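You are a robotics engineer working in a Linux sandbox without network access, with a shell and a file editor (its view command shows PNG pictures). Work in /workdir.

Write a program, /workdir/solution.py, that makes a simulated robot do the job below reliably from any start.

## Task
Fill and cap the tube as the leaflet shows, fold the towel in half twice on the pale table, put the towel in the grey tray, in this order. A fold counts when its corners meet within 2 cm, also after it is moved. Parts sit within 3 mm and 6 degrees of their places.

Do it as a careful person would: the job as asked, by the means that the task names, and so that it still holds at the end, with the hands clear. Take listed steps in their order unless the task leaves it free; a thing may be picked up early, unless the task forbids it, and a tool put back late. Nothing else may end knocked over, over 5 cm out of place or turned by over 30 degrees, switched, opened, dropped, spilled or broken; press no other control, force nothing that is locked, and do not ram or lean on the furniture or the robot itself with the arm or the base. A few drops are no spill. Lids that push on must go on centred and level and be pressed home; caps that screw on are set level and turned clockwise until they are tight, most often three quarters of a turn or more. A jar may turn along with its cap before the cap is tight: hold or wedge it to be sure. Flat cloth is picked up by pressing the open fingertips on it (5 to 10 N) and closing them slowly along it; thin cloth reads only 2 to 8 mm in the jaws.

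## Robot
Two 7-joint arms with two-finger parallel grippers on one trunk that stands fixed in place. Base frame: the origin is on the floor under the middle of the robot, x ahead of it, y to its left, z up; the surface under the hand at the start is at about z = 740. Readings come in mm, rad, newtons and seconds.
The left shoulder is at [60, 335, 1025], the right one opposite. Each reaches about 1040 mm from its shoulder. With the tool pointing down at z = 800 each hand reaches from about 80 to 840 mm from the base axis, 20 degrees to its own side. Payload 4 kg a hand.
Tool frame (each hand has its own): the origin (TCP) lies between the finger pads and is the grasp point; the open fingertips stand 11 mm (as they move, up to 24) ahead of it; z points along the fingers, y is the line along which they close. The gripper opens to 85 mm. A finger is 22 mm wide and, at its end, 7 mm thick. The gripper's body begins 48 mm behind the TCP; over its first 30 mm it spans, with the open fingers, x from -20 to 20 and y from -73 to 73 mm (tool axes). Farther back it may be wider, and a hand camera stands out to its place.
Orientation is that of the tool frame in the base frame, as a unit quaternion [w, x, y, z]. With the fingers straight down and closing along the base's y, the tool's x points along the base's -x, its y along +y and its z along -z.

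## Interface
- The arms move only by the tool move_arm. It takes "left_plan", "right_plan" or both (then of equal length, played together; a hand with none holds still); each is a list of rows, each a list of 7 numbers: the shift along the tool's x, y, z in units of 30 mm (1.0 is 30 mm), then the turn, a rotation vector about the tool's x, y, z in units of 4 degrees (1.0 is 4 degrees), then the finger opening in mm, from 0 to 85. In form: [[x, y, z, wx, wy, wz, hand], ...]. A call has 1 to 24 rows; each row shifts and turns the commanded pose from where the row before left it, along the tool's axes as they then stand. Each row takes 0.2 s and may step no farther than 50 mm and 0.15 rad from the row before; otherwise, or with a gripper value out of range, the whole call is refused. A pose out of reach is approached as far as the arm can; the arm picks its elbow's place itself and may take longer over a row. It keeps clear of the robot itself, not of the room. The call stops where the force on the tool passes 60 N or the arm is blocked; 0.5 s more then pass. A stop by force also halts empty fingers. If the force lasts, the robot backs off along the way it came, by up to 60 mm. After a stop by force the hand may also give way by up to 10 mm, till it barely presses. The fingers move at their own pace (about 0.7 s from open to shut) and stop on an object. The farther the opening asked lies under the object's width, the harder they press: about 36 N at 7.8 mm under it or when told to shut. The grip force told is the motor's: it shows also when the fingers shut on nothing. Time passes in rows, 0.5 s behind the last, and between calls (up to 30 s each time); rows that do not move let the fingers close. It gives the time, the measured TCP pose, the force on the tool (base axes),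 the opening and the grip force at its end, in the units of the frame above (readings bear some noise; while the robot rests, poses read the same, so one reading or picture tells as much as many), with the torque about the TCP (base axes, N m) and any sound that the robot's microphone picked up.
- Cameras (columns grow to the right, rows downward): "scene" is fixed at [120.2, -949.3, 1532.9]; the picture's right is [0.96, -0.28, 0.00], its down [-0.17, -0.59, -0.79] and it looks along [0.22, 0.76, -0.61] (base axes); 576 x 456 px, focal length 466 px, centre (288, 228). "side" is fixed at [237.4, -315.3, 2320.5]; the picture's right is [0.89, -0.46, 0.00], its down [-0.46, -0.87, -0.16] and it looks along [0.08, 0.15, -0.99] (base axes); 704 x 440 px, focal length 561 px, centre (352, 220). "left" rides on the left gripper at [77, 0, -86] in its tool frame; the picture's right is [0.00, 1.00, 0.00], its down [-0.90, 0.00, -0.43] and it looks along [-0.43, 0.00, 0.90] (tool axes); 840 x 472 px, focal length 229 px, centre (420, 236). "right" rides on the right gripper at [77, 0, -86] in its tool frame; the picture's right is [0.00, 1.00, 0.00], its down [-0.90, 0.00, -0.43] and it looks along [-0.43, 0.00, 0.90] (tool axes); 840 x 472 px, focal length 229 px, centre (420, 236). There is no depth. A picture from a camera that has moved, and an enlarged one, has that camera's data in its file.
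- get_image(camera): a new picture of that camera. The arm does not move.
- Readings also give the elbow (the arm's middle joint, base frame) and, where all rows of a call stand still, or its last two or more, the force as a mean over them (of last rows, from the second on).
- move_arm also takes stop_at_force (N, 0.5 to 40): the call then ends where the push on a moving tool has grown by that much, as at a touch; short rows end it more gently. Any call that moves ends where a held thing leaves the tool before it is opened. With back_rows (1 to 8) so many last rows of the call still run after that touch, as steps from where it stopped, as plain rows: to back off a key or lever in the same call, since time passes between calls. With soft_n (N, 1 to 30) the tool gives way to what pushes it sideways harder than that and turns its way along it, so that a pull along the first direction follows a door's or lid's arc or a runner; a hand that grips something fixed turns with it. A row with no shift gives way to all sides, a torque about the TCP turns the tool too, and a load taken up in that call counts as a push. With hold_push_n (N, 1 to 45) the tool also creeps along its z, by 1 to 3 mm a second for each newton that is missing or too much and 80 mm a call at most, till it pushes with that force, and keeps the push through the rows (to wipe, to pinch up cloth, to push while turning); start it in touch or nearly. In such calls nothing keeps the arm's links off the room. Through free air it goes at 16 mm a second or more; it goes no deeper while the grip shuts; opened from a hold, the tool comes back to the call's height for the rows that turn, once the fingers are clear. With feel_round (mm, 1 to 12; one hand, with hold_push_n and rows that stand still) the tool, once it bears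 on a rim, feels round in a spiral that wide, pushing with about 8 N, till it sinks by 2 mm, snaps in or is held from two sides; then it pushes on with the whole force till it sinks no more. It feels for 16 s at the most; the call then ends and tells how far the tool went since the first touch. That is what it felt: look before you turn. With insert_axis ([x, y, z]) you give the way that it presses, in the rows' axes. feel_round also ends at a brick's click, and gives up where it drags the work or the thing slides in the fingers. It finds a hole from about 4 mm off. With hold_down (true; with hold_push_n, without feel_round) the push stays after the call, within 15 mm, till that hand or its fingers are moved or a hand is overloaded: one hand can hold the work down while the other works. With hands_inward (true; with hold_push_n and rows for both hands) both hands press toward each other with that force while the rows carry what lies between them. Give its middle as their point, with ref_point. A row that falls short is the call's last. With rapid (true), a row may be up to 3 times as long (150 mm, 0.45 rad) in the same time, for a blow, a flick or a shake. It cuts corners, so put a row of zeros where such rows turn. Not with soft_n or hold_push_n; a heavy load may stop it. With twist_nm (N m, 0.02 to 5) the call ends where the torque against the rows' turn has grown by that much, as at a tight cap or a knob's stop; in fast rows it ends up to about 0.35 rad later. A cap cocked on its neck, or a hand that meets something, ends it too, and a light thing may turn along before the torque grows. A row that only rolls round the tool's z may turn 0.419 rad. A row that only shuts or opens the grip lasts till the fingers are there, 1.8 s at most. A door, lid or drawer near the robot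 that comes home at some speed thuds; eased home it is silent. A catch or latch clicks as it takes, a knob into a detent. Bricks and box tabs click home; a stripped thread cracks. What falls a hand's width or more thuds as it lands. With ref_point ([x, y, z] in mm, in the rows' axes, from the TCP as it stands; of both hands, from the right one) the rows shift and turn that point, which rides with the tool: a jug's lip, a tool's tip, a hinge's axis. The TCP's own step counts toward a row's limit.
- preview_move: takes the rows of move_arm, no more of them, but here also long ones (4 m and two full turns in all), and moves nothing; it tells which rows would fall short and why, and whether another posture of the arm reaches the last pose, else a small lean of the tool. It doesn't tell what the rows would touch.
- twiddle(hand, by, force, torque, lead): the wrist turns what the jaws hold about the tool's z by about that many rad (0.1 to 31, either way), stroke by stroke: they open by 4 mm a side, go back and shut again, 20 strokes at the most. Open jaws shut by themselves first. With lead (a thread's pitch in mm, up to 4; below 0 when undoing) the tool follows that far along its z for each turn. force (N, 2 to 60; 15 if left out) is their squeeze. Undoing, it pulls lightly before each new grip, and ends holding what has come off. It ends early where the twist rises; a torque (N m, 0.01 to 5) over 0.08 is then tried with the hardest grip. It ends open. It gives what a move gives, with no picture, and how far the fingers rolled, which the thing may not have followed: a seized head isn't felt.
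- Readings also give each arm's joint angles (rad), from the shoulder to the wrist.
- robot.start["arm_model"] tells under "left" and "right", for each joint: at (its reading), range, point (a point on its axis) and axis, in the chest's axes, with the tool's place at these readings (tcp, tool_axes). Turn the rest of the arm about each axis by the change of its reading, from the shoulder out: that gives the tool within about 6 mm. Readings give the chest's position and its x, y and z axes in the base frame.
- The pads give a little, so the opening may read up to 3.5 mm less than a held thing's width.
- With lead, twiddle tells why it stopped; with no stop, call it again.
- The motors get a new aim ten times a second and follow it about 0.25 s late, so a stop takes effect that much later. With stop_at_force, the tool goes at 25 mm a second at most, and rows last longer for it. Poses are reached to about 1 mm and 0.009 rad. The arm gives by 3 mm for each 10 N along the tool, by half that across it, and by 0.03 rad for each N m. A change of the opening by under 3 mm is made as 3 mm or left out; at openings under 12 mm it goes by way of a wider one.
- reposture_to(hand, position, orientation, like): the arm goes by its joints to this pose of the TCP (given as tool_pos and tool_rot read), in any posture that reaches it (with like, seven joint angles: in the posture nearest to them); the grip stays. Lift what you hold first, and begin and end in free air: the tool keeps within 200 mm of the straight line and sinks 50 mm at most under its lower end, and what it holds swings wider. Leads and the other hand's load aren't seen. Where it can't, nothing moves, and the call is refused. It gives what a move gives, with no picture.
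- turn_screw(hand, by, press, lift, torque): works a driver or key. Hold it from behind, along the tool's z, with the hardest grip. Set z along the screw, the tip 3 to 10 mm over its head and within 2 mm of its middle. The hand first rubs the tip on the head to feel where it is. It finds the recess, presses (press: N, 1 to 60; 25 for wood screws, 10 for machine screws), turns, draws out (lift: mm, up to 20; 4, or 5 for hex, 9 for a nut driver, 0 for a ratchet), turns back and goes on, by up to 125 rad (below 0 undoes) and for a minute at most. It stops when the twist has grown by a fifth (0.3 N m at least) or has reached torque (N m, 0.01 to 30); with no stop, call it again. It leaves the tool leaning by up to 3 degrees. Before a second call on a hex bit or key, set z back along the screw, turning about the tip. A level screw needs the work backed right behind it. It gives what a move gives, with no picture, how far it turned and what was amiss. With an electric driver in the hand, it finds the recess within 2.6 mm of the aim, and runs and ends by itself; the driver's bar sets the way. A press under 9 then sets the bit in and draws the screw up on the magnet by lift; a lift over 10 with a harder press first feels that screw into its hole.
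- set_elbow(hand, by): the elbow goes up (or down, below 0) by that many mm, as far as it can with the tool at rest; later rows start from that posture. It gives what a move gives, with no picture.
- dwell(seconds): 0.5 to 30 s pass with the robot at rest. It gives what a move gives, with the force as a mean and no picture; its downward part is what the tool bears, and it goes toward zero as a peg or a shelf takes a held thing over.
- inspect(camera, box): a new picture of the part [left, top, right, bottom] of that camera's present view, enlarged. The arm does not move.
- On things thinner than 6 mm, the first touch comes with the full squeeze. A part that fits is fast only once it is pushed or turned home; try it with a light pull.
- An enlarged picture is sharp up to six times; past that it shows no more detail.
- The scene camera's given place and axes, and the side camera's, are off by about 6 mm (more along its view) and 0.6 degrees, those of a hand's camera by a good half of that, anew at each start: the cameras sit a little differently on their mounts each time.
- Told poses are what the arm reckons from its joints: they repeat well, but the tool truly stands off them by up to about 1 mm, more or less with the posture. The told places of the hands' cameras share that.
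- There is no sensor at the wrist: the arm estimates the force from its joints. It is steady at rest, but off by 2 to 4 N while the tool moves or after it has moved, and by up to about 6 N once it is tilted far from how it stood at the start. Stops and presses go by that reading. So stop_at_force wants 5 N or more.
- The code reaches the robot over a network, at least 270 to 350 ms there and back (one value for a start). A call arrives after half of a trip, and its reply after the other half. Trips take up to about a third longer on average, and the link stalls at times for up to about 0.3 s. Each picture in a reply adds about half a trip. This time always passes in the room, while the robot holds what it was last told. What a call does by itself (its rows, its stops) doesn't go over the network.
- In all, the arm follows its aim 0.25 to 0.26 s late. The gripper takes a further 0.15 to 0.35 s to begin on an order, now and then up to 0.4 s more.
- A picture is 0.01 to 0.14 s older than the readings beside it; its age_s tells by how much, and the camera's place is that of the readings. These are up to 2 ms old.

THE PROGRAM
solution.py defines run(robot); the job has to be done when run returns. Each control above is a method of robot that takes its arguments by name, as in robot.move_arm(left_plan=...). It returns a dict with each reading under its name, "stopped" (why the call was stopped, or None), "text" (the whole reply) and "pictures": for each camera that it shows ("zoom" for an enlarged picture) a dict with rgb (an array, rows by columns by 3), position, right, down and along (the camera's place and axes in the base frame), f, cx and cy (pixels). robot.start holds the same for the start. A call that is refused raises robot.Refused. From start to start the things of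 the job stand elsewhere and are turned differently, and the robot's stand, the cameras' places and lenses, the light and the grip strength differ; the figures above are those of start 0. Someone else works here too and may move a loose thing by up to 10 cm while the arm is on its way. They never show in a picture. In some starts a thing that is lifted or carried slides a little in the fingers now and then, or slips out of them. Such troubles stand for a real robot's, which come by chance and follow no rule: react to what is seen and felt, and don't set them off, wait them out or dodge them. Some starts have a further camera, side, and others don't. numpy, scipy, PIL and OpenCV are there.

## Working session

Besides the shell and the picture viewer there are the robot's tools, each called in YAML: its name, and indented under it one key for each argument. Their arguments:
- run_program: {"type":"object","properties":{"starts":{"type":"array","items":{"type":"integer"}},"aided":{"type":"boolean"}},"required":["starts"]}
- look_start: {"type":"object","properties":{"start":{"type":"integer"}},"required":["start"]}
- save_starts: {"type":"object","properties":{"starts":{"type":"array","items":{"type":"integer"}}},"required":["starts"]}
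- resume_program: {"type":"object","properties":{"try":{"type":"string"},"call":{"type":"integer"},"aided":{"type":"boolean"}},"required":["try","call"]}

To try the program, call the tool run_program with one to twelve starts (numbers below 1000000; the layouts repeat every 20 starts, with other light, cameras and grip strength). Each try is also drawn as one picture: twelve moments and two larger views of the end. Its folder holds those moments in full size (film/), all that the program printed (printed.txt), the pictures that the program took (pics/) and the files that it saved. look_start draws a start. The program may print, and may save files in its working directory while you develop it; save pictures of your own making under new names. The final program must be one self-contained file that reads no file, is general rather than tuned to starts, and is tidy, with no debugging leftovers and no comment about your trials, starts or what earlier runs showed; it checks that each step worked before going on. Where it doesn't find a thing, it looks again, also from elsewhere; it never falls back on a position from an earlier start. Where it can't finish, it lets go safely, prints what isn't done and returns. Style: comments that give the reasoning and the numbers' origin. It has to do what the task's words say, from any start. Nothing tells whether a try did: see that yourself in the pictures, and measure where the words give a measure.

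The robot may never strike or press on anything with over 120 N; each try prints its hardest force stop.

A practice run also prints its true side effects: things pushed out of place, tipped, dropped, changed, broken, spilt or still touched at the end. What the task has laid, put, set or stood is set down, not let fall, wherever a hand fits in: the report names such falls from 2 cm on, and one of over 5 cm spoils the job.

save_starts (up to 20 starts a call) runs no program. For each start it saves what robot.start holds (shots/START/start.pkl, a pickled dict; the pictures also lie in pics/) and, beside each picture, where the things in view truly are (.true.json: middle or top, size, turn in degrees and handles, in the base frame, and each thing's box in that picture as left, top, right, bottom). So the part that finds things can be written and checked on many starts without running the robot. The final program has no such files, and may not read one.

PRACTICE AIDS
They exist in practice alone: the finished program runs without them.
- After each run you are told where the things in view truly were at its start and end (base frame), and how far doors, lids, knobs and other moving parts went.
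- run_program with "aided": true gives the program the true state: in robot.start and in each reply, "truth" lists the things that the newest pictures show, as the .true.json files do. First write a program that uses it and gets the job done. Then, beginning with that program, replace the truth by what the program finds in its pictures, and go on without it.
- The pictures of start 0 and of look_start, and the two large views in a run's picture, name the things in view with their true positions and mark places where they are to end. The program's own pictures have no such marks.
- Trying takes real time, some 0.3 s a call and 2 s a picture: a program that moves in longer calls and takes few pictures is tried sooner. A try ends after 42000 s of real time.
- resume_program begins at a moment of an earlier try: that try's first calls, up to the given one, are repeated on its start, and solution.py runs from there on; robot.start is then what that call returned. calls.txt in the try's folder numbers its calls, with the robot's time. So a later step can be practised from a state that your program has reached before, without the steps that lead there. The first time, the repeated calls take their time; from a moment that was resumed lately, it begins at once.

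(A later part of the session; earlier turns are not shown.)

```bash
cd /workdir && cat src/f_cloth.py; for s in 121 122 123 125 127 130 131 134 137 139; do awk '/@hanging/{h=$0} /@landed/{l=$0} /@down/{print h; print l; print $0} /@FOLD1/{print; exit}' runs/044_start$s/log.txt | tail -3| cut -c1-200; done
```

```text
# ---------------------------------------------------------------- the towel in pictures

WORK_LOW, WORK_HIGH = np.array([100, -760]), np.array([800, 330])  # where the towel is looked for
CLOTH = TABLE + 3  # the middle of one layer


def left_of(v):
    return np.array([-v[1], v[0]])


class Outline:
    """The towel's outline on the level z, anticlockwise, a point to each millimetre. Where the
    towel shows in pieces, it is the largest one, or the largest near a given spot."""

    def __init__(self, view, z=CLOTH, spot=None):
        # Seen at a glancing angle the cloth greys. Against wood (-0.4) it still shows then.
        plan = self.plan = view.plan(view.teal, z, WORK_LOW, WORK_HIGH, 0)
        by_wood = (ndimage.maximum_filter(plan, 21) > 0.4) & (ndimage.minimum_filter(plan, 21) < -0.2)
        teal = plan > np.where(by_wood, 0.15, 0.3)
        teal = cv2.morphologyEx(np.uint8(teal), cv2.MORPH_CLOSE, np.ones((5, 5)))
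        contours = cv2.findContours(teal, cv2.RETR_EXTERNAL, cv2.CHAIN_APPROX_NONE)[0]
        if spot is not None:
            contours = [c for c in contours if cv2.pointPolygonTest(c, (spot - WORK_LOW)[::-1], True) > -50]
        points = max(contours, key=cv2.contourArea, default=np.zeros((3, 1, 2)))[:, 0, ::-1] + WORK_LOW
        self.area = cv2.contourArea(np.float32(points), True)
        if self.area < 0:
            points, self.area = points[::-1], -self.area
        points = ndimage.gaussian_filter1d(np.float64(points), 1.5, axis=0, mode="wrap")
        points = np.vstack([points, points[:1]])
        run = np.r_[0, np.cumsum(np.linalg.norm(np.diff(points, axis=0), axis=1))]
        self.points = np.column_stack([np.interp(np.arange(run[-1] + 0.01), run, c) for c in points.T])

    def angles(self, reach):
        """The inner angle at each point, between the points `reach` mm before and behind it."""
        a, b = (np.roll(self.points, shift, 0) - self.points for shift in (-reach, reach))
        return np.degrees(np.arctan2(a[:, 0] * b[:, 1] - a[:, 1] * b[:, 0], (a * b).sum(1))) % 360

    @cached_property
    def tips(self):
        if len(self.points) < 100:  # a speck, or nothing at all
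            return []
        sharp = (self.angles(15) + self.angles(40)) / 2
        found = np.flatnonzero((sharp == ndimage.minimum_filter1d(sharp, 41, mode="wrap")) & (sharp < 135))
        return [Tip(np.roll(self.points, -i, 0)) for i in found]

    @cached_property
    def corners(self):
        """Of a towel that lies square: far left, near left, near right and far right."""
        axes = Box(self.points).axes
        axes = axes if abs(axes[0, 0]) > abs(axes[0, 1]) else np.array([axes[1] * np.sign(axes[1, 0]), axes[0] * np.sign(axes[0, 1])])
        return np.array([self.points[np.argmax(self.points @ (np.array(way) @ axes))] for way in ((1, 1), (-1, 1), (-1, -1), (1, -1))])

    def creases(self, depth):
        """How many mm2 of grey lines, which are hems or steep folds, lie deeper inside than this."""
        inside = cv2.fillPoly(np.zeros(self.plan.shape, np.uint8), [np.int32(self.points - WORK_LOW)[:, ::-1]], 1)
        lines = ndimage.black_tophat(ndimage.gaussian_filter(self.plan, 1), 15) > 0.12
        return int(np.sum(lines & (ndimage.distance_transform_edt(inside) > depth)))

    def corner_at(self, spot, *ways):
        """Where the two edges meet that leave from about this spot in these ways, or None. The
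        outline's own point would not do for layers that lie a little askew."""
        for _ in range(2):
            for way in ways:
                along, aside = ((self.points - spot) @ np.transpose([way, left_of(way)])).T
                edge = aside[(18 < along) & (along < 65) & (abs(aside) < 40)]
                if len(edge) < 25:
                    return None
                spot = spot + np.median(edge) * left_of(way)
        return spot

    def tip_near(self, spot, within=np.inf):
        near = [tip for tip in self.tips if length(tip.p - spot[:2]) < within]
        return min(near, key=lambda tip: length(tip.p - spot[:2]), default=None)


class Tip:
    """A point of the outline that juts out. edges are the ways in which the outline leaves it,
    the second one anticlockwise of the first, and runs tell how far it follows each of them."""

    def __init__(self, points):
        self.sides = points[:len(points) // 2], points[:len(points) // 2:-1]
        self.p, self.edges, self.runs, feet = points[0], [], [], []
        self.end = points[0]  # where the outline itself turns
        for side in self.sides:
            near = side[8:60] if len(side) > 20 else side
            edge = np.linalg.svd(near - near.mean(axis=0))[2][0]
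            self.edges.append(edge * np.sign(edge @ (near[-1] - self.p)))
            feet.append(near.mean(axis=0))
            astray = abs((side - feet[-1]) @ left_of(edge)) > 3 + 0.06 * np.arange(len(side))
            self.runs.append(int(np.argmax(np.r_[astray[8:], True])) + 8)
        self.angle = (heading(self.edges[1]) - heading(self.edges[0])) % 360
        self.inward = toward(heading(self.edges[0]) + self.angle / 2)
        # A corner that lies single and flat is square, and blur only rounds it a little.
        self.clean = 72 < self.angle < 112 and min(self.runs) > 55
        if self.clean:
            crossing = feet[0] + self.edges[0] * np.linalg.solve(np.transpose(self.edges), feet[1] - feet[0])[0]
            self.clean = length(crossing - self.p) < 9
            self.p = crossing if self.clean else self.p


def stacked_corners(view, spot, ways, top_z, low_z):
    """The corners that show in a close look at a stack of them: the top layer's, and the two
    that jut out farthest from the outline. ways lead from about there along the edges."""
    # Each hem draws a thin line, which parts the top layer from the ones below. It is many
    # times as steep as the weave and the grain.
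    slope = np.linalg.norm([ndimage.gaussian_gradient_magnitude(c, 1.2) for c in np.moveaxis(view.logs, -1, 0)], axis=0)
    cloth = ndimage.binary_opening(view.teal > 0.2, iterations=2)
    patch = ndimage.label(ndimage.binary_opening(cloth & (slope <= 3 * np.median(slope[cloth])), iterations=4))[0]
    pixels = np.argwhere(np.ones_like(cloth))[:, ::-1] + 0.5
    top, low = (view.on_level(pixels, z)[:, :2] for z in (top_z, low_z))
    inward = np.sum(ways, axis=0)
    well_inside = patch.ravel()[np.linalg.norm(top - spot - 42 * inward, axis=1) < 12]
    top = top[patch.ravel() == np.bincount(well_inside[well_inside > 0]).argmax()] - inward  # the line hides its last millimetre
    low = low[cloth.ravel() & (np.linalg.norm(low - spot, axis=1) < 45)]
    return np.array([top[np.argmin(top @ inward)], *(low[np.argmin(low @ (inward + 2 * way))] for way in ways)])


TRAY_HALF, TRAY_RIM = np.array([160.0, 105.0]), TABLE + 30


def find_tray(view):
    """The dark grey rectangle of the tray's rim, or None. The robot's stand is grey too and
    may adjoin it in the picture, so a rectangle of the right size is placed first."""
    red, green, blue = np.moveaxis(view.plan(view.logs, TRAY_RIM, WORK_LOW, WORK_HIGH), -1, 0)
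    teal = view.plan(view.teal, TRAY_RIM, WORK_LOW, WORK_HIGH) > 0.3
    wood = np.nanpercentile((blue - red)[160:600, 80:800], 25)  # over the table alone
    grey = np.float32((blue - red > wood + 0.25) & (blue - red < wood + 1.0) & (green > 3.2) & ~teal)
    cells = np.mgrid[-180:181:4, -180:181:4].transpose(1, 2, 0)
    best = 0, None, None
    for angle in range(-45, 46, 3):
        out = (abs(cells @ np.transpose([toward(angle), toward(angle + 90)])) - TRAY_HALF).max(axis=-1)
        inside, around = (-30 < out) & (out < 0), (0 < out) & (out < 16)
        score = cv2.filter2D(grey[::4, ::4], -1, np.float32(inside / inside.sum() - around / around.sum()),
                             borderType=cv2.BORDER_CONSTANT)
        best = max(best, (score.max(), 4 * np.array(np.unravel_index(score.argmax(), score.shape)), angle), key=lambda b: b[0])
    if best[0] < 0.6:
        return None
    cells = np.argwhere(ndimage.binary_opening(grey, iterations=2))
    out = (abs((cells - best[1]) @ np.transpose([toward(best[2]), toward(best[2] + 90)])) - TRAY_HALF).max(axis=-1)
    return Box(cells[out < 9] + WORK_LOW)


def rising_line(view, channel, near, far, faint):
    """The straight line across the towel's place, between two values of x, beyond which a channel
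    is higher than before it. Returns a point on it and its normal, or None if there is none."""
    low, high = np.array([near - 120, -260]), np.array([far + 120, 40])
    towel = ndimage.binary_dilation(view.plan(view.teal, TABLE, low, high) > 0.2, iterations=6)
    plan = np.where(towel, np.nan, view.plan(channel, TABLE, low, high))
    x, y = np.mgrid[near - 30:far + 30, low[1]:high[1]:3]
    best = 0.55, None
    for slope in np.arange(-0.5, 0.51, 0.02):
        rows = plan[np.int32(x + slope * (y + 110)) - low[0], y - low[1]]
        before, beyond = (np.mean([np.roll(rows, side * d, 0) for d in (2, 4, 6, 9)], axis=0) for side in (1, -1))
        step = (beyond - before)[30:-30] / faint
        # The cap lets a whole faint line beat a bold stretch; the rest finds the line's middle.
        score = np.nansum(np.clip(step, -1, 1) + np.clip(step, 0, 4) / 20, axis=1) / np.maximum(np.isfinite(step).sum(axis=1), 50)
        if score.max() > best[0]:
            best = score.max(), (np.array([near + score.argmax(), -110.0]), unit([1, -slope]))
    return best[1]
#140 t346 @landed <319,32 a87 r161/99 C> <329,-243 a89 r242/134 C> | 415,31,68 423,-236,68 329,-244,0 322,32,0
#141 t350 @down | 357,31,12 365,-235,13 324,-245,0 315,32,0 | l 355,24,14 w4.4/30 r 364,-219,14 w4.4/30
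#145 t357 @FOLD1 | 319,37,15 320,-234,10 324,-245,0 315,32,0
#89 t198 @landed <327,27 a89 r168/97 C> <317,-247 a97 r245/141 C> | 421,27,69 411,-244,69 318,-247,0 326,28,2
#90 t202 @down | 363,33,14 352,-239,14 313,-249,0 319,27,2 | l 362,17,14 w4.4/30 r 352,-223,15 w4.4/30
#94 t209 @FOLD1 | 324,35,11 308,-236,12 313,-249,0 319,27,3
#134 t327 @landed <330,-19 a91 r166/96 C> <322,-290 a88 r260/135 C> | 331,-18,1 321,-293,2 415,-288,80 427,-15,68
#135 t330 @down | 324,-20,1 326,-296,2 357,-284,25 367,-12,12 | l 365,-25,13 w4.4/38 r 358,-270,15 w4.0/39
#139 t338 @FOLD1 | 324,-20,0 323,-296,2 321,-286,6 321,-14,6
#80 t176 @landed <326,50 a93 r172/96 C> <327,-222 a88 r265/150 C> | 420,-212,84 420,52,67 326,51,0 330,-225,0
#81 t180 @down | 361,-208,28 363,55,13 319,49,0 326,-220,0 | l 362,43,14 w4.4/28 r 362,-198,14 w4.0/29
#85 t186 @FOLD1 | 324,-211,5 323,57,11 319,49,0 327,-223,0
#109 t262 @landed <315,81 a89 r172/97 C> <308,-198 a90 r259/135 C> | 408,77,69 401,-188,66 311,-197,0 316,80,0
#110 t266 @down | 351,84,14 345,-184,12 308,-193,0 312,79,0 | l 349,69,14 w4.3/36 r 344,-172,15 w4.0/35
#114 t273 @FOLD1 | 309,85,10 305,-185,14 308,-196,0 312,79,0
#94 t224 @landed <333,4 a90 r168/88 C> <314,-270 a90 r268/154 C> | 428,-3,65 406,-265,66 316,-272,0 335,4,0
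#95 t227 @down | 370,5,10 351,-259,12 315,-269,0 331,4,0 | l 367,-8,15 w4.4/20 r 351,-248,15 w4.4/21
#99 t234 @FOLD1 | 329,5,11 314,-260,15 314,-271,0 331,4,0
#79 t182 @landed <325,31 a89 r167/94 C> <329,-247 a87 r261/141 C> | 425,-243,67 420,30,67 325,32,0 329,-245,0
#80 t186 @down | 365,-242,13 361,31,12 318,31,0 321,-245,0 | l 360,22,14 w4.3/30 r 364,-222,15 w4.3/30
#84 t193 @FOLD1 | 322,-236,6 323,34,12 318,31,0 322,-245,0
#96 t207 @landed <272,44 a87 r167/87 C> <277,-229 a91 r250/140 C> | 364,47,68 370,-222,68 277,-232,0 274,46,0
#97 t210 @down | 308,47,14 314,-222,13 270,-233,0 267,45,0 | l 308,36,15 w3.5/38 r 312,-204,15 w4.4/38
#101 t218 @FOLD1 | 263,49,11 269,-222,12 269,-233,0 263,43,0
#81 t189 @landed <316,95 a92 r167/89 C> <322,-179 a88 r264/143 C> | 419,-174,69 409,78,98 316,96,0 323,-180,0
#82 t193 @down | 357,-173,14 351,79,42 312,96,0 315,-179,0 | l 351,86,14 w3.2/38 r 354,-154,15 w4.0/37
#86 t200 @FOLD1 | 312,-173,8 312,100,5 312,96,0 315,-179,0
#78 t169 @landed <314,44 a89 r166/94 C> <311,-230 a89 r259/131 C> | 407,46,67 403,-226,67 310,-233,0 315,45,0
#79 t172 @down | 352,48,12 347,-223,11 303,-235,0 306,43,0 | l 350,36,14 w4.0/44 r 347,-208,13 w4.0/43
#83 t179 @FOLD1 | 310,47,16 306,-222,12 303,-235,0 306,44,0
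```

```bash
cd /workdir; awk '/t144 @heap/{p=1} p{print} /t196/{exit}' runs/044_start129/log.txt | cut -c1-260; echo; grep -E "@sheet|@taut|@corner left" runs/044_start129/log.txt | cut -c1-200; echo; grep -h "@taut" runs/04[34]_*/log.txt | awk '{print ($4<435)?"hem":"diag"}' | sort | uniq -c;  grep -h "@sheet" runs/04[34]_*/log.txt | cut -c1-170
```

```text
#60 t144 @heap False [405.  138.7] <549,-367 a88 r86/58 C> <643,-331 a29 r243/8> <570,93 a97 r276/447 C> <301,59 a89 r385/271 C> | 575,95,1 302,60,8 475,-277,0 652,-332,0
#64 t154 @corner left <297,61 a89 r422/180 C> | 575,95,1 302,60,8 475,-277,0 652,-332,0
#65 t154 @corner right <568,97 a96 r279/394 C> | 575,95,1 302,60,8 475,-277,0 652,-332,0
#71 t167 @heap False [405.  138.7] <548,-366 a90 r85/66 C> <644,-331 a30 r230/8> <570,93 a97 r274/450 C> <301,59 a89 r383/272 C> | 575,95,1 302,60,8 475,-277,0 652,-332,0
#73 t172 tip <302,58 a92 r123/165 C> 70
#76 t181 @pinched right | 550,109,1 308,60,20 460,-267,0 649,-334,0 | r 324,44,1 w4.0/43
#82 t196 tailend [408.3 -84. ] 266.8

#40 t92 @corner left <496,-223 a106 r205/126 C> | 450,-224,0 341,-103,7 459,-455,6 397,-391,212
#47 t116 @taut 372.8 [1.0, 5.1, 0.9] | 412,79,331 383,50,74 533,-337,150 387,-345,343
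#51 t125 @sheet -1 [304.   38.7] <291,78 a85 r237/196 C> | 479,86,112 300,76,8 467,-271,0 457,-325,112
#64 t154 @corner left <297,61 a89 r422/180 C> | 575,95,1 302,60,8 475,-277,0 652,-332,0
#92 t221 @corner left <344,-140 a87 r70/76 C> | 454,-310,9 389,-396,227 408,-118,0 437,-97,0
#98 t240 @taut 411.0 [0.6, 4.4, 0.6] | 470,-357,107 420,-357,354 424,37,310 414,61,150
#102 t249 @sheet 1 [580.   38.7] None | 605,-340,13 424,-338,124 428,46,74 464,71,1
#142 t347 @corner left <405,-155 a96 r62/68 C> | 407,-158,2 462,-197,0 415,-398,65 417,-396,173
#148 t365 @taut 401.0 [1.1, 5.0, 1.2] | 406,44,336 414,-13,107 415,-213,339 406,-333,327
#152 t374 @sheet -1 [304.   38.7] None | 476,50,105 344,-20,1 492,-196,95 475,-316,92
#166 t412 @corner left <484,-160 a87 r146/168 C> | 371,-124,36 348,-190,0 439,-406,59 425,-411,165
#172 t430 @taut 385.7 [-0.3, 5.5, 2.4] | 386,39,253 399,41,196 423,-232,277 406,-309,331
#176 t438 @sheet -1 [304.   38.7] None | 443,44,29 423,56,0 497,-230,16 479,-295,94

     20 diag
     43 hem
#228 t379 @sheet -1 [304.   35.7] <303,49 a86 r190/157 C> | 476,47,116 308,49,7 454,-327,0 466,-384,123
#408 t812 @sheet 1 [580.   35.7] None | 395,67,13 415,-20,5 431,-377,89 545,-343,0
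#198 t325 @sheet 1 [547.9  -7.7] <538,-5 a91 r173/169 C> | 376,8,106 537,-5,0 389,-309,0 383,-356,136
#369 t698 @sheet -1 [271.9  -7.7] <266,-10 a92 r125/183 C> | 444,8,108 266,-6,0 386,-280,17 438,-437,80
#201 t328 @sheet -1 [304.   8.] <320,31 a88 r200/155 C> | 476,24,106 324,32,6 335,-404,35 466,-400,132
#203 t336 @sheet -1 [301.4 -22.1] <292,-15 a89 r176/152 C> | 475,-7,108 297,-12,2 489,-343,0 461,-447,125
#262 t428 @sheet 1 [580.   59.7] <574,78 a93 r159/176 C> | 408,75,106 575,77,0 450,-313,2 410,-296,138
#341 t646 @sheet 1 [580.   59.7] <577,79 a91 r164/182 C> | 419,-288,136 583,-359,35 577,79,2 408,76,106
#218 t397 @sheet -1 [304.   36.2] <319,48 a88 r186/162 C> | 428,-274,0 452,-345,122 477,51,107 321,51,0
#290 t575 @sheet -1 [304.   36.2] <298,42 a88 r180/171 C> | 476,50,103 306,42,9 340,-388,4 465,-326,59
#406 t833 @sheet -1 [304.   36.2] <300,49 a91 r181/158 C> | 478,55,108 303,51,0 321,-378,17 460,-365,97
#211 t338 @sheet 1 [505.4  17.9] <496,25 a96 r169/149 C> | 334,35,106 496,25,0 437,-349,4 345,-304,109
#349 t662 @sheet 1 [505.4  17.9] None | 397,51,3 359,2,47 347,-368,86 363,-325,0
#373 t731 @sheet 1 [505.4  17.9] None | 428,67,6 366,42,102 345,-309,92 412,-349,2
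#396 t791 @sheet -1 [229.4  17.9] <230,44 a88 r204/155 C> | 231,44,0 403,29,100 390,-310,86 263,-375,4
#462 t947 @sheet 1 [505.4  17.9] <502,33 a90 r169/189 C> | 505,-396,30 355,-384,73 334,25,127 501,35,0
#225 t391 @sheet -1 [304.  -30.4] <305,-17 a89 r135/173 C> | 441,-195,76 456,-415,131 477,-15,110 307,-16,0
#378 t727 @sheet 1 [580.  -30.4] None | 416,-303,0 434,-446,49 450,-71,0 409,-41,65
#422 t846 @sheet -1 [304.  -30.4] <315,-10 a89 r190/170 C> | 477,-12,108 318,-10,0 390,-317,0 452,-390,113
#322 t642 @sheet -1 [304.  -38.8] <306,-38 a90 r166/167 C> | 452,-412,133 496,-318,0 306,-36,0 475,-42,136
#228 t397 @sheet 1 [580.   77.2] <571,98 a91 r155/187 C> | 408,94,106 569,96,0 478,-305,4 405,-288,122
#363 t693 @sheet 1 [580.   77.2] <582,87 a92 r162/177 C> | 579,86,3 409,87,105 422,-281,92 530,-313,4
#194 t334 @sheet -1 [277.6  -3.2] <277,14 a91 r187/177 C> | 450,11,107 278,13,4 415,-268,0 435,-428,121
#330 t652 @sheet -1 [277.6  -3.2] <282,10 a90 r184/181 C> | 450,11,107 282,8,1 297,-425,21 431,-390,76
#185 t283 @sheet -1 [304.   13.1] <315,41 a91 r198/165 C> | 491,38,108 317,43,3 447,-296,0 462,-363,129
#302 t542 @sheet 1 [580.   13.1] None | 413,2,44 463,49,1 517,-403,0 405,-355,101
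#332 t622 @sheet -1 [304.   13.1] <314,19 a90 r174/171 C> | 477,28,108 313,20,0 370,-347,31 456,-377,81
#421 t826 @sheet 1 [580.   13.1] <568,28 a90 r171/182 C> | 418,-317,0 430,-303,97 409,31,107 566,29,0
#110 t274 @sheet 1 [550.3   2.5] <553,11 a93 r163/166 C> | 380,16,105 553,12,1 419,-374,0 385,-355,124
#50 t116 @sheet 1 [546.6  -5.6] <541,5 a95 r164/173 C> | 373,11,106 541,7,0 416,-303,0 381,-350,134
#106 t265 @sheet -1 [304.  -38.3] <314,-15 a89 r194/156 C> | 474,-308,0 460,-414,126 489,-13,110 316,-15,0
#53 t118 @sheet -1 [304.  31.] <305,29 a87 r177/159 C> | 476,41,106 310,29,4 469,-301,0 461,-369,123
#70 t173 @sheet 1 [580.  53.] <580,65 a93 r150/173 C> | 408,69,108 581,64,0 545,-368,32 416,-288,129
#51 t125 @sheet -1 [304.   38.7] <291,78 a85 r237/196 C> | 479,86,112 300,76,8 467,-271,0 457,-325,112
#102 t249 @sheet 1 [580.   38.7] None | 605,-340,13 424,-338,124 428,46,74 464,71,1
#152 t374 @sheet -1 [304.   38.7] None | 476,50,105 344,-20,1 492,-196,95 475,-316,92
#176 t438 @sheet -1 [304.   38.7] None | 443,44,29 423,56,0 497,-230,16 479,-295,94
#52 t120 @sheet 1 [580. -19.] <581,2 a92 r173/184 C> | 407,-4,107 581,3,0 466,-411,0 416,-371,122
#51 t121 @sheet -1 [271.6  10.2] <265,4 a89 r157/159 C> | 444,25,108 269,2,5 469,-390,0 416,-396,123
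#66 t137 @sheet 1 [503.4  17.8] <493,36 a96 r151/175 C> | 332,35,107 492,38,0 413,-379,22 343,-301,111
#53 t122 @sheet -1 [304.   76.5] <296,106 a85 r208/144 C> | 476,66,100 305,103,11 467,-241,0 454,-293,119
#50 t107 @sheet 1 [580.   13.6] <578,23 a94 r179/174 C> | 409,34,108 578,23,0 528,-411,16 414,-333,127
```

```bash
cd /workdir && python - <<'EOF'
import re,glob,numpy as np
for d in sorted(glob.glob('runs/04[34]_start*')):
    stage=None
    for l in open(d+'/log.txt'):
        m=re.search(r'@(FOLD1|FOLD2|TRAY)',l)
        if m: stage=m.group(1)
        m=re.search(r'@gap ([\d.]+) (.*)\| (.*)',l)
        if m and stage!='FOLD1':
            C=np.array([[int(v) for v in c.split(',')] for c in m.group(3).split()[:4]],float); C=C[np.argsort(C[:,2])]
            t=max(np.linalg.norm((p-q)[:2]) for p in C for q in C)
            print(d[5:],stage,'est',m.group(1),'true %.1f'%t,'diff %.1f'%(float(m.group(1))-t),m.group(2),(C[:,:2]-C[0,:2]).astype(int).tolist())
EOF
```

```text
043_start100 FOLD2 est 24.0 true 21.4 diff 2.6 [320.4  17.7] [315.9  41. ] [316.2  41.3]  [[0, 0], [1, 4], [2, 16], [6, -5]]
043_start102 FOLD2 est 18.4 true 19.2 diff -0.8 [317.4   0.7] [321.1  18.5] [321.6  18.6]  [[0, 0], [4, 10], [2, 18], [-1, -1]]
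043_start102 TRAY est 19.6 true 19.6 diff -0.0 [ 286.5 -431.7] [ 282.4 -435.1] [ 289.3 -416.8]  [[0, 0], [4, 10], [5, 19], [4, 3]]
043_start104 FOLD2 est 19.0 true 18.4 diff 0.6 [308.7  -2.6] [306.9   7.7] [313.4  15.9]  [[0, 0], [6, 4], [5, 9], [1, -9]]
043_start106 FOLD2 est 18.6 true 17.9 diff 0.7 [340.9 -14.4] [334.1   2.7] [334.4   3.1]  [[0, 0], [2, 6], [-2, 13], [6, -3]]
043_start106 TRAY est 16.7 true 17.0 diff -0.3 [ 274.7 -432.3] [ 275.8 -416.4] [ 276.1 -415.7]  [[0, 0], [4, 10], [-1, 13], [0, -4]]
043_start108 FOLD2 est 16.1 true 16.2 diff -0.1 [316.9  65.6] [312.2  80.5] [312.5  81.2]  [[0, 0], [3, 6], [-1, 8], [5, -7]]
043_start108 TRAY est 17.2 true 17.3 diff -0.1 [ 308.7 -401.3] [ 301.7 -389.4] [ 307.4 -384.1]  [[0, 0], [-3, 5], [1, 10], [4, -7]]
043_start109 FOLD2 est 25.9 true 23.0 diff 2.9 [319.5  26.4] [318.9  52. ] [319.2  52.3]  [[0, 0], [-1, 0], [2, 14], [2, -9]]
043_start114 FOLD2 est 17.5 true 17.1 diff 0.4 [264.6  33.5] [262.6  40.5] [267.8  50.6]  [[0, 0], [3, 7], [3, 11], [1, -6]]
043_start114 TRAY est 17.0 true 17.1 diff -0.1 [ 274.2 -435.6] [ 268.8 -430.6] [ 277.7 -419. ]  [[0, 0], [3, 8], [7, 13], [5, -4]]
043_start115 FOLD2 est 12.4 true 15.3 diff -2.9 [331.7 -33.3] [326.  -22.4] [326.  -22.4]  [[0, 0], [2, 10], [-2, 12], [6, -1]]
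043_start115 TRAY est 11.4 true 15.3 diff -3.9 [ 306.1 -419.9] [ 301.1 -410. ] [ 301.6 -409.5]  [[0, 0], [2, 10], [8, 13], [7, -1]]
043_start116 FOLD2 est 18.1 true 18.0 diff 0.1 [326.3 -38.8] [327.7 -20.9] [327.9 -20.7]  [[0, 0], [1, 7], [1, 16], [1, -2]]
043_start116 TRAY est 18.0 true 18.0 diff -0.0 [ 277.1 -466.5] [ 276.8 -449.2] [ 277.5 -448.5]  [[0, 0], [4, 9], [1, 16], [2, -2]]
043_start117 FOLD2 est 20.1 true 18.4 diff 1.7 [304.3  70.9] [300.2  90.3] [300.5  90.6]  [[0, 0], [4, 3], [-2, 8], [2, -10]]
043_start117 FOLD2 est 20.7 true 19.0 diff 1.7 [330.3  81.4] [324.3 100.9] [324.8 101.4]  [[0, 0], [2, 3], [-3, 4], [3, -14]]
043_start118 FOLD2 est 15.3 true 15.3 diff 0.0 [311.7  -6. ] [310.9   9. ] [311.2   9.3]  [[0, 0], [1, 7], [-1, 10], [2, -5]]
043_start118 TRAY est 15.1 true 17.0 diff -1.9 [ 291.7 -449.6] [ 289.2 -435. ] [ 289.6 -434.6]  [[0, 0], [2, 8], [5, 11], [5, -6]]
043_start119 FOLD2 est 17.7 true 16.0 diff 1.7 [327.3   4.8] [323.8  11.9] [328.6  22.4]  [[0, 0], [3, 8], [3, 12], [3, -4]]
043_start119 TRAY est 19.0 true 18.0 diff 1.0 [ 294.  -409.7] [ 293.1 -401.4] [ 302.7 -392.8]  [[0, 0], [9, 8], [11, 9], [1, -6]]
044_start121 FOLD2 est 19.1 true 19.2 diff -0.1 [320.3  10.3] [317.6  28.8] [318.1  29.3]  [[0, 0], [2, 5], [-1, 12], [2, -7]]
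044_start122 FOLD2 est 13.2 true 13.0 diff 0.2 [318.3  -2.6] [314.1   9.6] [314.6  10.1]  [[0, 0], [4, 8], [-2, 10], [3, -2]]
044_start122 TRAY est 11.3 true 10.3 diff 1.0 [ 292.5 -432.4] [ 287.5 -422.6] [ 288.  -422.1]  [[0, 0], [6, 8], [2, 10], [7, 1]]
044_start123 FOLD2 est 14.8 true 25.2 diff -10.4 [322.  -32.9] [319.9 -18.7] [320.4 -18.2]  [[0, 0], [-2, 6], [-3, 25], [0, 10]]
044_start125 FOLD2 est 8.1 true 10.0 diff -1.9 [323.8  19.5] [318.   25.1] [318.5  25.6]  [[0, 0], [3, 9], [-2, 9], [4, 1]]
044_start125 TRAY est 13.7 true 11.4 diff 2.3 [ 330.2 -397.8] [ 322.4 -386.7] [ 323.1 -386.1]  [[0, 0], [-1, 8], [3, 9], [6, -1]]
044_start130 FOLD2 est 19.3 true 21.1 diff -1.8 [329.9 -14. ] [332.4   4.7] [332.7   5.1]  [[0, 0], [-2, 2], [2, 21], [-1, 4]]
044_start131 FOLD2 est 17.0 true 16.0 diff 1.0 [318.3   6.4] [320.4  22.9] [320.7  23.2]  [[0, 0], [4, 3], [2, 11], [1, -5]]
044_start131 TRAY est 14.5 true 15.1 diff -0.6 [ 289.2 -461.8] [ 281.1 -458.3] [ 288.8 -447.3]  [[0, 0], [6, 7], [6, 12], [8, -3]]
044_start134 FOLD2 est 18.0 true 20.2 diff -2.2 [267.   29.6] [266.1  47.3] [266.4  47.6]  [[0, 0], [0, 5], [3, 20], [4, 3]]
044_start134 TRAY est 17.1 true 19.9 diff -2.8 [ 274.9 -437.3] [ 274.  -420.9] [ 274.6 -420.2]  [[0, 0], [4, 4], [6, 19], [7, 2]]
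044_start137 FOLD2 est 21.4 true 22.0 diff -0.6 [314.5  76.1] [314.1  97.1] [314.6  97.6]  [[0, 0], [0, 4], [1, 22], [2, 3]]
044_start139 FOLD2 est 14.8 true 13.9 diff 0.9 [304.8  18.4] [302.8  20.4] [309.   32.6]  [[0, 0], [2, 5], [5, 13], [2, 0]]
044_start139 TRAY est 17.2 true 17.0 diff 0.2 [ 295.5 -407.8] [ 288.5 -403.5] [ 302.4 -393.4]  [[0, 0], [6, 4], [13, 11], [7, -3]]
```

```bash
cd /workdir && cat src/b_view.py src/c_parts.py
```

```text
# ---------------------------------------------------------------- pictures

class View:
    """A picture with its camera. mount corrects the camera's told place (three shifts and
    three turns in its own axes)."""

    def __init__(self, picture, mount=np.zeros(6)):
        self.picture = picture
        self.rgb = np.asarray(picture["rgb"])
        self.f, self.centre = picture["f"], np.array([picture["cx"], picture["cy"]], float)
        self.remount(mount)

    def remount(self, mount):
        told = np.array([self.picture[k] for k in ("right", "down", "along")], float).T
        self.eye = np.array(self.picture["position"], float) + told @ mount[:3]
        self.axes = told @ turn(mount[3:])

    # Ratios of colours hardly change with shade or exposure. The added 8 grey levels keep
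    # the grain of dark pixels out of them.
    @cached_property
    def logs(self):
        return np.log(cv2.GaussianBlur(self.rgb.astype(np.float32), (0, 0), 0.8) + 8)

    @cached_property
    def blue(self):
        """High on the cap, and higher on corks and clear plastic than on any wood."""
        return self.logs[..., 2] - self.logs[..., 0]

    @cached_property
    def yellow(self):
        """High on the shuttles' skirts alone."""
        red, green, blue = np.moveaxis(self.logs, -1, 0)
        return green - blue - abs(green - red)

    @cached_property
    def is_yellow(self):
        return self.yellow > np.median(self.yellow) + 0.25

    @cached_property
    def clear(self):
        """Blue, but for the skirts and their mirror images in the tube's wall."""
        skirts = cv2.dilate(np.uint8(self.yellow > np.median(self.yellow) + 0.15), np.ones((5, 5)))
        return np.where(skirts, np.float32(np.nan), self.blue)

    @cached_property
    def green(self):
        """High on the band under each cork."""
        return self.logs[..., 1] - np.maximum(self.logs[..., 0], self.logs[..., 2])

    @cached_property
    def teal(self):
        """About 1 on the towel, and under 0.2 on wood, tray, wall and cap."""
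        red, green, blue = np.moveaxis(self.logs, -1, 0)
        return np.minimum(green, blue) - red - 3 * np.maximum(0, blue - green - 0.1)

    def pixels(self, points):
        local = (np.asarray(points, float) - self.eye) @ self.axes
        return self.centre + self.f * local[..., :2] / np.maximum(local[..., 2:], 1e-3)

    def on_level(self, pixels, z):
        """Where the rays through these pixels meet the height z."""
        flat = (np.asarray(pixels, float) - self.centre) / self.f
        rays = flat @ self.axes[:, :2].T + self.axes[:, 2]
        return self.eye + rays * (z - self.eye[2]) / rays[..., 2:]

    @staticmethod
    def read(image, pixels, outside=np.nan):
        grid = np.clip(pixels - 0.5, -9, 9999).astype(np.float32)
        return cv2.remap(image, grid[..., 0], grid[..., 1], cv2.INTER_LINEAR,
                         borderValue=(outside,) * 3)

    def plan(self, image, z, low, high, outside=np.nan):
        """The image as a map of the level z, 1 mm a cell; [i, j] lies at low + (i, j)."""
        x, y = np.meshgrid(np.arange(low[0], high[0]), np.arange(low[1], high[1]), indexing="ij")
        return self.read(image, self.pixels(np.stack([x, y, np.full(x.shape, z)], -1)), outside)


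class Ring:
    """A circle that shows in one channel of a picture as a step down from its inside to its
    outside. Only the part within `arc` degrees of the direction `side` is used."""

    def __init__(self, view, channel, centre, axis, radius, side=UP, arc=180):
        self.view, self.channel = view, channel
        axis = unit(axis)
        side = side if arc < 180 else np.array([1, 0.3, 0])
        first = unit(side - (side @ axis) * axis)
        angles = np.radians(np.linspace(-arc, arc, 72))[:, None]
        self.outward = np.cos(angles) * first + np.sin(angles) * np.cross(axis, first)
        self.points = centre + radius * self.outward

    def find_edges(self, reach):
        """Finds the steepest step up to `reach` mm off each point of the ring."""
        middle = self.view.pixels(self.points)
        along = np.gradient(middle, axis=0)
        normal = along[:, ::-1] * [1, -1] / (np.linalg.norm(along, axis=1, keepdims=True) + 1e-9)
        normal *= np.sign(((self.view.pixels(self.points + self.outward) - middle) * normal).sum())
        scale = self.view.f / ((self.points - self.view.eye) @ self.view.axes[:, 2])  # px per mm
        gap = max(0.8, 1 / scale.mean())
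        offsets = np.linspace(-reach, reach, 41)
        inside, outside = (
            self.view.read(getattr(self.view, self.channel), middle[:, None]
                           + (offsets + shift)[None, :, None] * (scale[:, None] * normal)[:, None])
            for shift in (-gap, gap))
        steps = ndimage.uniform_filter1d(np.nan_to_num(inside - outside), 3, axis=0)
        best = steps.argmax(axis=1)
        strength = np.where((best > 0) & (best < 40), steps.max(axis=1), 0)
        self.usable = strength > max(0.2 * np.median(strength), 0.01)
        self.found = middle + (offsets[best] * scale)[:, None] * normal
        self.normal = normal / scale[:, None]

    def misfit(self, ring):
        """How far (mm) the edges found for this ring lie from another one."""
        return ((ring.view.pixels(ring.points) - self.found) * self.normal).sum(axis=1)[self.usable]


def ring_votes(plan, radius, faint):
    """At each cell of a map, the share of a ring around it on which the map falls outward.
    Slopes above `faint` (per mm) all count alike, so a whole weak ring beats a crisp arc."""
    gx, gy = np.nan_to_num(np.gradient(cv2.GaussianBlur(plan, (0, 0), 1.5)))
    size = np.maximum(np.hypot(gx, gy), faint)
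    x, y = np.mgrid[-50:51, -50:51]
    r = np.maximum(np.hypot(x, y), 1)
    band = abs(r - radius) < 1.5
    return -sum(cv2.filter2D(g / size, -1, (band * d / r / band.sum()).astype(np.float32))
                for g, d in ((gx, x), (gy, y)))


def line_votes(plan, radius, faint):
    """The same for a thin bright ring: the share of it that stands above the map 3 mm to
    either side. The edge of a solid thing earns nothing."""
    def shifted(image, by):
        return cv2.warpAffine(image, np.float32([[1, 0, -by[1]], [0, 1, -by[0]]]), image.shape[::-1])

    plan = cv2.GaussianBlur(np.nan_to_num(plan, nan=9), (0, 0), 0.8)
    total = 0
    for angle in np.arange(0, 180, 7.5):
        out, along = toward(angle), toward(angle + 90)
        line = (plan + shifted(plan, 2 * along) + shifted(plan, -2 * along)) / 3
        crest = np.clip((line - np.maximum(shifted(line, 3 * out), shifted(line, -3 * out)) - 0.002) / faint, 0, 1)
        crest = np.maximum(shifted(crest, out), shifted(crest, -out))  # a millimetre of leeway
        total = total + shifted(crest, radius * out) + shifted(crest, -radius * out)
    return total / 48


def fit_rings(rings_of, guess, spread, reaches=(6, 3, 2)):
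    """Fits the figures of a model, rings_of(figures), to the edges in its pictures. Each figure
    is held to its guess by its spread. Returns them and the share of the rings that was seen."""
    guess = np.array(guess, float)
    figures = guess.copy()
    for reach in reaches:
        seen = rings_of(figures)
        for ring in seen:
            ring.find_edges(reach)

        def misfit(trial):
            off = np.concatenate([a.misfit(b) for a, b in zip(seen, rings_of(trial))])
            # The logarithm lets stray edges go; neighbouring points err alike, hence the third.
            soft = np.sign(off) * np.sqrt(np.log1p((off / (0.25 * reach)) ** 2))
            return np.concatenate([soft / 3, (trial - guess) / spread])

        figures = least_squares(misfit, figures, x_scale=spread, max_nfev=15).x
    shares = [np.sum(abs(a.misfit(b)) < 0.8) / len(a.points) for a, b in zip(seen, rings_of(figures))]
    return figures, np.array(shares)


# ---------------------------------------------------------------- tube, shuttles and cap

BOARD = TABLE + 8  # the top of the board that the parts stand on
PARTS_LOW, PARTS_HIGH = np.array([150, -120]), np.array([800, 640])  # where parts are looked for


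class Part:
    """A round thing, given by the middle of its foot and its axis. Parts that stand half off
    the board lean by up to 15 degrees. Sizes were measured in enlarged pictures."""

    def __init__(self, foot, axis=UP):
        self.foot, self.axis, self.seen = np.array(foot, float), unit(axis), 0.0

    @property
    def top(self):
        return self.foot + self.HEIGHT * self.axis

    @property
    def tilt(self):
        return angle_between(self.axis, UP)

    def outline(self, view, margin=0):
        """The pixels that the part covers in a picture."""
        rings = [Ring(view, None, centre, self.axis, radius + margin).points
                 for centre, radius in ((self.foot, self.RADIUS), (self.top, self.TOP_RADIUS))]
        hull = cv2.convexHull(np.int32(np.clip(view.pixels(np.vstack(rings)), -3000, 3000)))
        return cv2.fillConvexPoly(np.zeros(view.rgb.shape[:2], np.uint8), hull, 1) > 0

    def fitted(self, views, height_spread=4.0, tilt_spread=8.0):
        """This part, shifted and tilted till its rings lie on the edges in the views."""
        def part(figures):
            return type(self)(self.foot + figures[:3], turn([*figures[3:], 0]) @ self.axis)

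        from_above = [angle_between(view.eye - self.top, self.axis) < 8 for view in views]
        figures, shares = fit_rings(
            lambda f: [ring for view, whole in zip(views, from_above)
                       for ring in part(f).rings(view, 180 if whole else 100)],
            np.zeros(5), [10, 10, height_spread, tilt_spread, tilt_spread])
        result = part(figures)
        result.shares = shares.reshape(len(views), -1).mean(axis=0)
        result.seen = result.shares.min()
        return result


class Shuttle(Part):
    HEIGHT, RADIUS, TOP_RADIUS = 71.8, 31.7, 12.6  # the top is the middle of the cork's dome

    def rings(self, view, arc):
        return [Ring(view, "yellow", self.foot, self.axis, self.RADIUS, view.eye - self.foot, arc),
                Ring(view, "blue", self.top, view.eye - self.top, self.TOP_RADIUS, self.axis, arc)]


class HeldShuttle(Shuttle):
    """Between the pads the cork is hidden and dark; the lower edge of its band still shows."""

    def rings(self, view, arc):
        side = view.eye - self.foot
        return [Ring(view, "yellow", self.foot, self.axis, self.RADIUS, side, arc),
                Ring(view, "green", self.foot + 58.8 * self.axis, self.axis, 13.3, side, 55)]


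class Tube(Part):
    HEIGHT, RADIUS, TOP_RADIUS = 179.0, 37.5, 37.5

    def rings(self, view, arc):
        side = view.eye - self.foot
        return [Ring(view, "clear", self.top, self.axis, self.RADIUS, side, arc),
                Ring(view, "clear", self.foot + 2 * self.axis, self.axis, self.RADIUS, side, arc)]


class Cap(Part):
    HEIGHT, RADIUS, TOP_RADIUS = 9.0, 41.0, 41.0  # of the disc; the handle on it is 10 mm thick and ends at 27 mm

    def rings(self, view, arc):
        side = view.eye - self.foot
        off_axis = length(np.cross(side, self.axis))
        # The outline is the upper edge, but for the stretch where the camera sees the side.
        wall = np.degrees(np.arccos(self.RADIUS / max(off_axis, self.RADIUS + 0.1)))
        return [Ring(view, "blue", self.top, self.axis, self.RADIUS, -side, 180 - wall),
                Ring(view, "blue", self.foot if wall > 10 else self.top, self.axis, self.RADIUS, side, max(wall, 10))]

    def bar_heading(self, view):
        """The way that the handle runs: most of the shading near the middle changes across it."""
        low = np.round(self.top[:2]) - 22
        patch = view.plan(view.logs[..., 2], self.top[2] + 14, low, low + 45)
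        gx, gy = np.nan_to_num(np.gradient(cv2.GaussianBlur(patch, (0, 0), 0.8)))
        middle = np.hypot(*np.ogrid[-22:23, -22:23]) < 14
        return np.degrees(np.angle(((gx + 1j * gy)[middle] ** 2).sum())) / 2 + 90


def votes(view, channel, z, radius, faint):
    return ring_votes(view.plan(getattr(view, channel), z, PARTS_LOW, PARTS_HIGH), radius, faint)


def best_near(response, spot, radius, least=0):
    """The highest cell of a map of the parts' area within radius of a spot."""
    x, y = np.ogrid[PARTS_LOW[0]:PARTS_HIGH[0], PARTS_LOW[1]:PARTS_HIGH[1]]
    distance = np.hypot(x - spot[0], y - spot[1])
    near = np.where((least <= distance) & (distance <= radius), response, -np.inf)
    return PARTS_LOW + np.unravel_index(near.argmax(), near.shape)


def find_shuttles(view):
    """Yellow discs at the height of the board, each with a cork above it."""
    skirts = votes(view, "yellow", BOARD, Shuttle.RADIUS, 0.08)
    corks = votes(view, "blue", BOARD + Shuttle.HEIGHT, Shuttle.TOP_RADIUS, 0.03)
    found = []
    for cell in np.argwhere((skirts == ndimage.maximum_filter(skirts, 61)) & (skirts > 0.4)):
        foot = at(PARTS_LOW + cell, BOARD)
        found.append(Shuttle(foot, at(best_near(corks, foot, 22) - foot[:2], Shuttle.HEIGHT)))
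    return found


def find_fallen(view, known, board):
    """Shuttles that lie on their sides: yellow that no known part accounts for, with a cork
    about 50 mm from its middle."""
    yellow, cork_like = view.is_yellow.copy(), view.blue.copy()
    for part in known:
        yellow[part.outline(view, 5)] = False
        if isinstance(part, Shuttle):
            cork_like[part.outline(view, 3)] = np.nan
    skirts = view.plan(np.float32(yellow), TABLE + 30, PARTS_LOW, PARTS_HIGH, 0) > 0.5
    skirts = ndimage.binary_opening(ndimage.binary_closing(skirts, iterations=4), iterations=4)
    corks = ring_votes(view.plan(cork_like, TABLE + 16, PARTS_LOW, PARTS_HIGH), Shuttle.TOP_RADIUS, 0.03)
    found = []
    for cells in patches(skirts, PARTS_LOW):
        middle = cells.mean(axis=0)
        cork = best_near(corks, middle, 70, 35)
        if len(cells) > 900 and corks[tuple(cork - PARTS_LOW)] > 0.35:
            under_cork, under_skirt = (BOARD if board.distance(p) < 0 else TABLE for p in (cork, middle + (middle - cork) / 2))
            top = view.on_level(view.pixels(at(cork, TABLE + 16)), under_cork + Shuttle.TOP_RADIUS)
            way = unit((top - view.on_level(view.pixels(at(middle, TABLE + 30)), under_skirt + 27))[:2])
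            foot = at(top[:2] - 69.3 * way, under_skirt + 30.6)  # on the skirt's edge and the cork
            found.append(Shuttle(foot, top - foot))
    return found


def is_cap(view):
    """The cells of the map that lie well inside a patch of the cap's strong blue."""
    blue = np.minimum(view.blue - np.median(view.blue) - 0.4, view.logs[..., 2] - view.logs[..., 1] - 0.05)
    return ndimage.uniform_filter((view.plan(blue, BOARD + Cap.HEIGHT, PARTS_LOW, PARTS_HIGH, 0) > 0) * 1.0, 41) > 0.8


def find_cap(view):
    """The large blue disc at the height of the board, or None."""
    disc = votes(view, "blue", BOARD + Cap.HEIGHT, Cap.RADIUS, 0.1) * is_cap(view)
    return Cap(at(best_near(disc, PARTS_LOW, np.inf), BOARD)) if disc.max() > 0.35 else None


def find_tube(views):
    """Clear plastic greys the wood behind it, most along the rim and at the floor. Returns the
    likeliest tube and its score: things that are no tube reach 0.7 at the most."""
    scores = []
    for view in views:
        feet = votes(view, "blue", BOARD + 2, Tube.RADIUS - 1, 0.03)
        feet[is_cap(view)] = 0
        rims = line_votes(view.plan(view.blue, BOARD + Tube.HEIGHT - 2, PARTS_LOW, PARTS_HIGH), Tube.RADIUS - 1.2, 0.015)
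        # The floor lies under the rim, or up to 40 mm aside if the tube leans.
        scores.append((rims + np.maximum(ndimage.maximum_filter(feet, 9), ndimage.maximum_filter(feet, 81) - 0.1) / 2, feet))
    score, feet = max(scores, key=lambda pair: pair[0].max())
    rim = best_near(score, PARTS_LOW, np.inf)
    foot = best_near(feet, rim, 45)
    foot = foot if feet[tuple(foot - PARTS_LOW)] > 0.4 else rim
    return Tube(at(foot, BOARD), at(rim - foot, Tube.HEIGHT)), score.max()


def camera_mount(sightings):
    """How a hand's camera truly sits: the correction that makes views taken with the wrist
    turned different ways agree. Each sighting is a view and a thing's marks as it shows them."""
    if not sightings:
        return np.zeros(6)
    firsts = np.array([points[0] for _, points in sightings])
    same = np.linalg.norm(firsts[:, None] - firsts, axis=2) < 30
    marks = [(view, view.pixels(points), points[:, 2:]) for view, points in sightings]
    spread = np.array([3, 3, 5, 0.4, 0.4, 0.4])  # the stated error of a hand's camera

    def misfit(mount):
        for view, _ in sightings:
            view.remount(mount)
        spots = np.array([view.on_level(pixels, z)[:, :2].ravel() for view, pixels, z in marks])
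        means = same @ spots / same.sum(axis=1)[:, None]
        return np.concatenate([(spots - means).ravel() / 0.7, mount / spread])

    mount = least_squares(misfit, np.zeros(6), loss="soft_l1").x
    misfit(mount)
    return mount


class Box:
    """A rectangle on the table, its first side the long one."""

    def __init__(self, points):
        centre, size, angle = cv2.minAreaRect(np.float32(points))
        along = toward(angle if size[0] > size[1] else angle + 90)
        along = along if along[0] > 0 else -along
        self.centre, self.half = np.array(centre), np.array([max(size), min(size)]) / 2
        self.axes = np.array([along, [-along[1], along[0]]])

    @property
    def corners(self):
        return self.centre + self.half * [[1, 1], [1, -1], [-1, -1], [-1, 1]] @ self.axes

    def distance(self, points):
        """From the outline; below 0 inside."""
        out = abs((np.asarray(points)[..., :2] - self.centre) @ self.axes.T) - self.half
        return np.linalg.norm(np.maximum(out, 0), axis=-1) + np.minimum(out.max(axis=-1), 0)


def patches(mask, low):
    """The cells of each connected patch of a map, the largest patch first."""
    labels, count = ndimage.label(mask)
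    sizes = np.bincount(labels.ravel())[1:]
    return [np.argwhere(labels == i + 1) + low for i in np.argsort(-sizes)[:6]]


def find_board(view):
    """Wood that is browner than the pale table, in a patch of about 310 by 190 mm, or None."""
    red, green, blue = np.moveaxis(view.plan(view.logs, BOARD, PARTS_LOW, PARTS_HIGH), -1, 0)
    warmth = red - green - np.nanmedian(red - green)
    brown = (warmth > 0.09) & (warmth < 0.45) & (green - blue > 0.15)
    brown = ndimage.binary_closing(ndimage.binary_opening(brown, iterations=2), iterations=3)
    boxes = (Box(cells) for cells in patches(brown, PARTS_LOW))
    return next((box for box in boxes if abs(box.half - [155, 95]).max() < 15), None)
```

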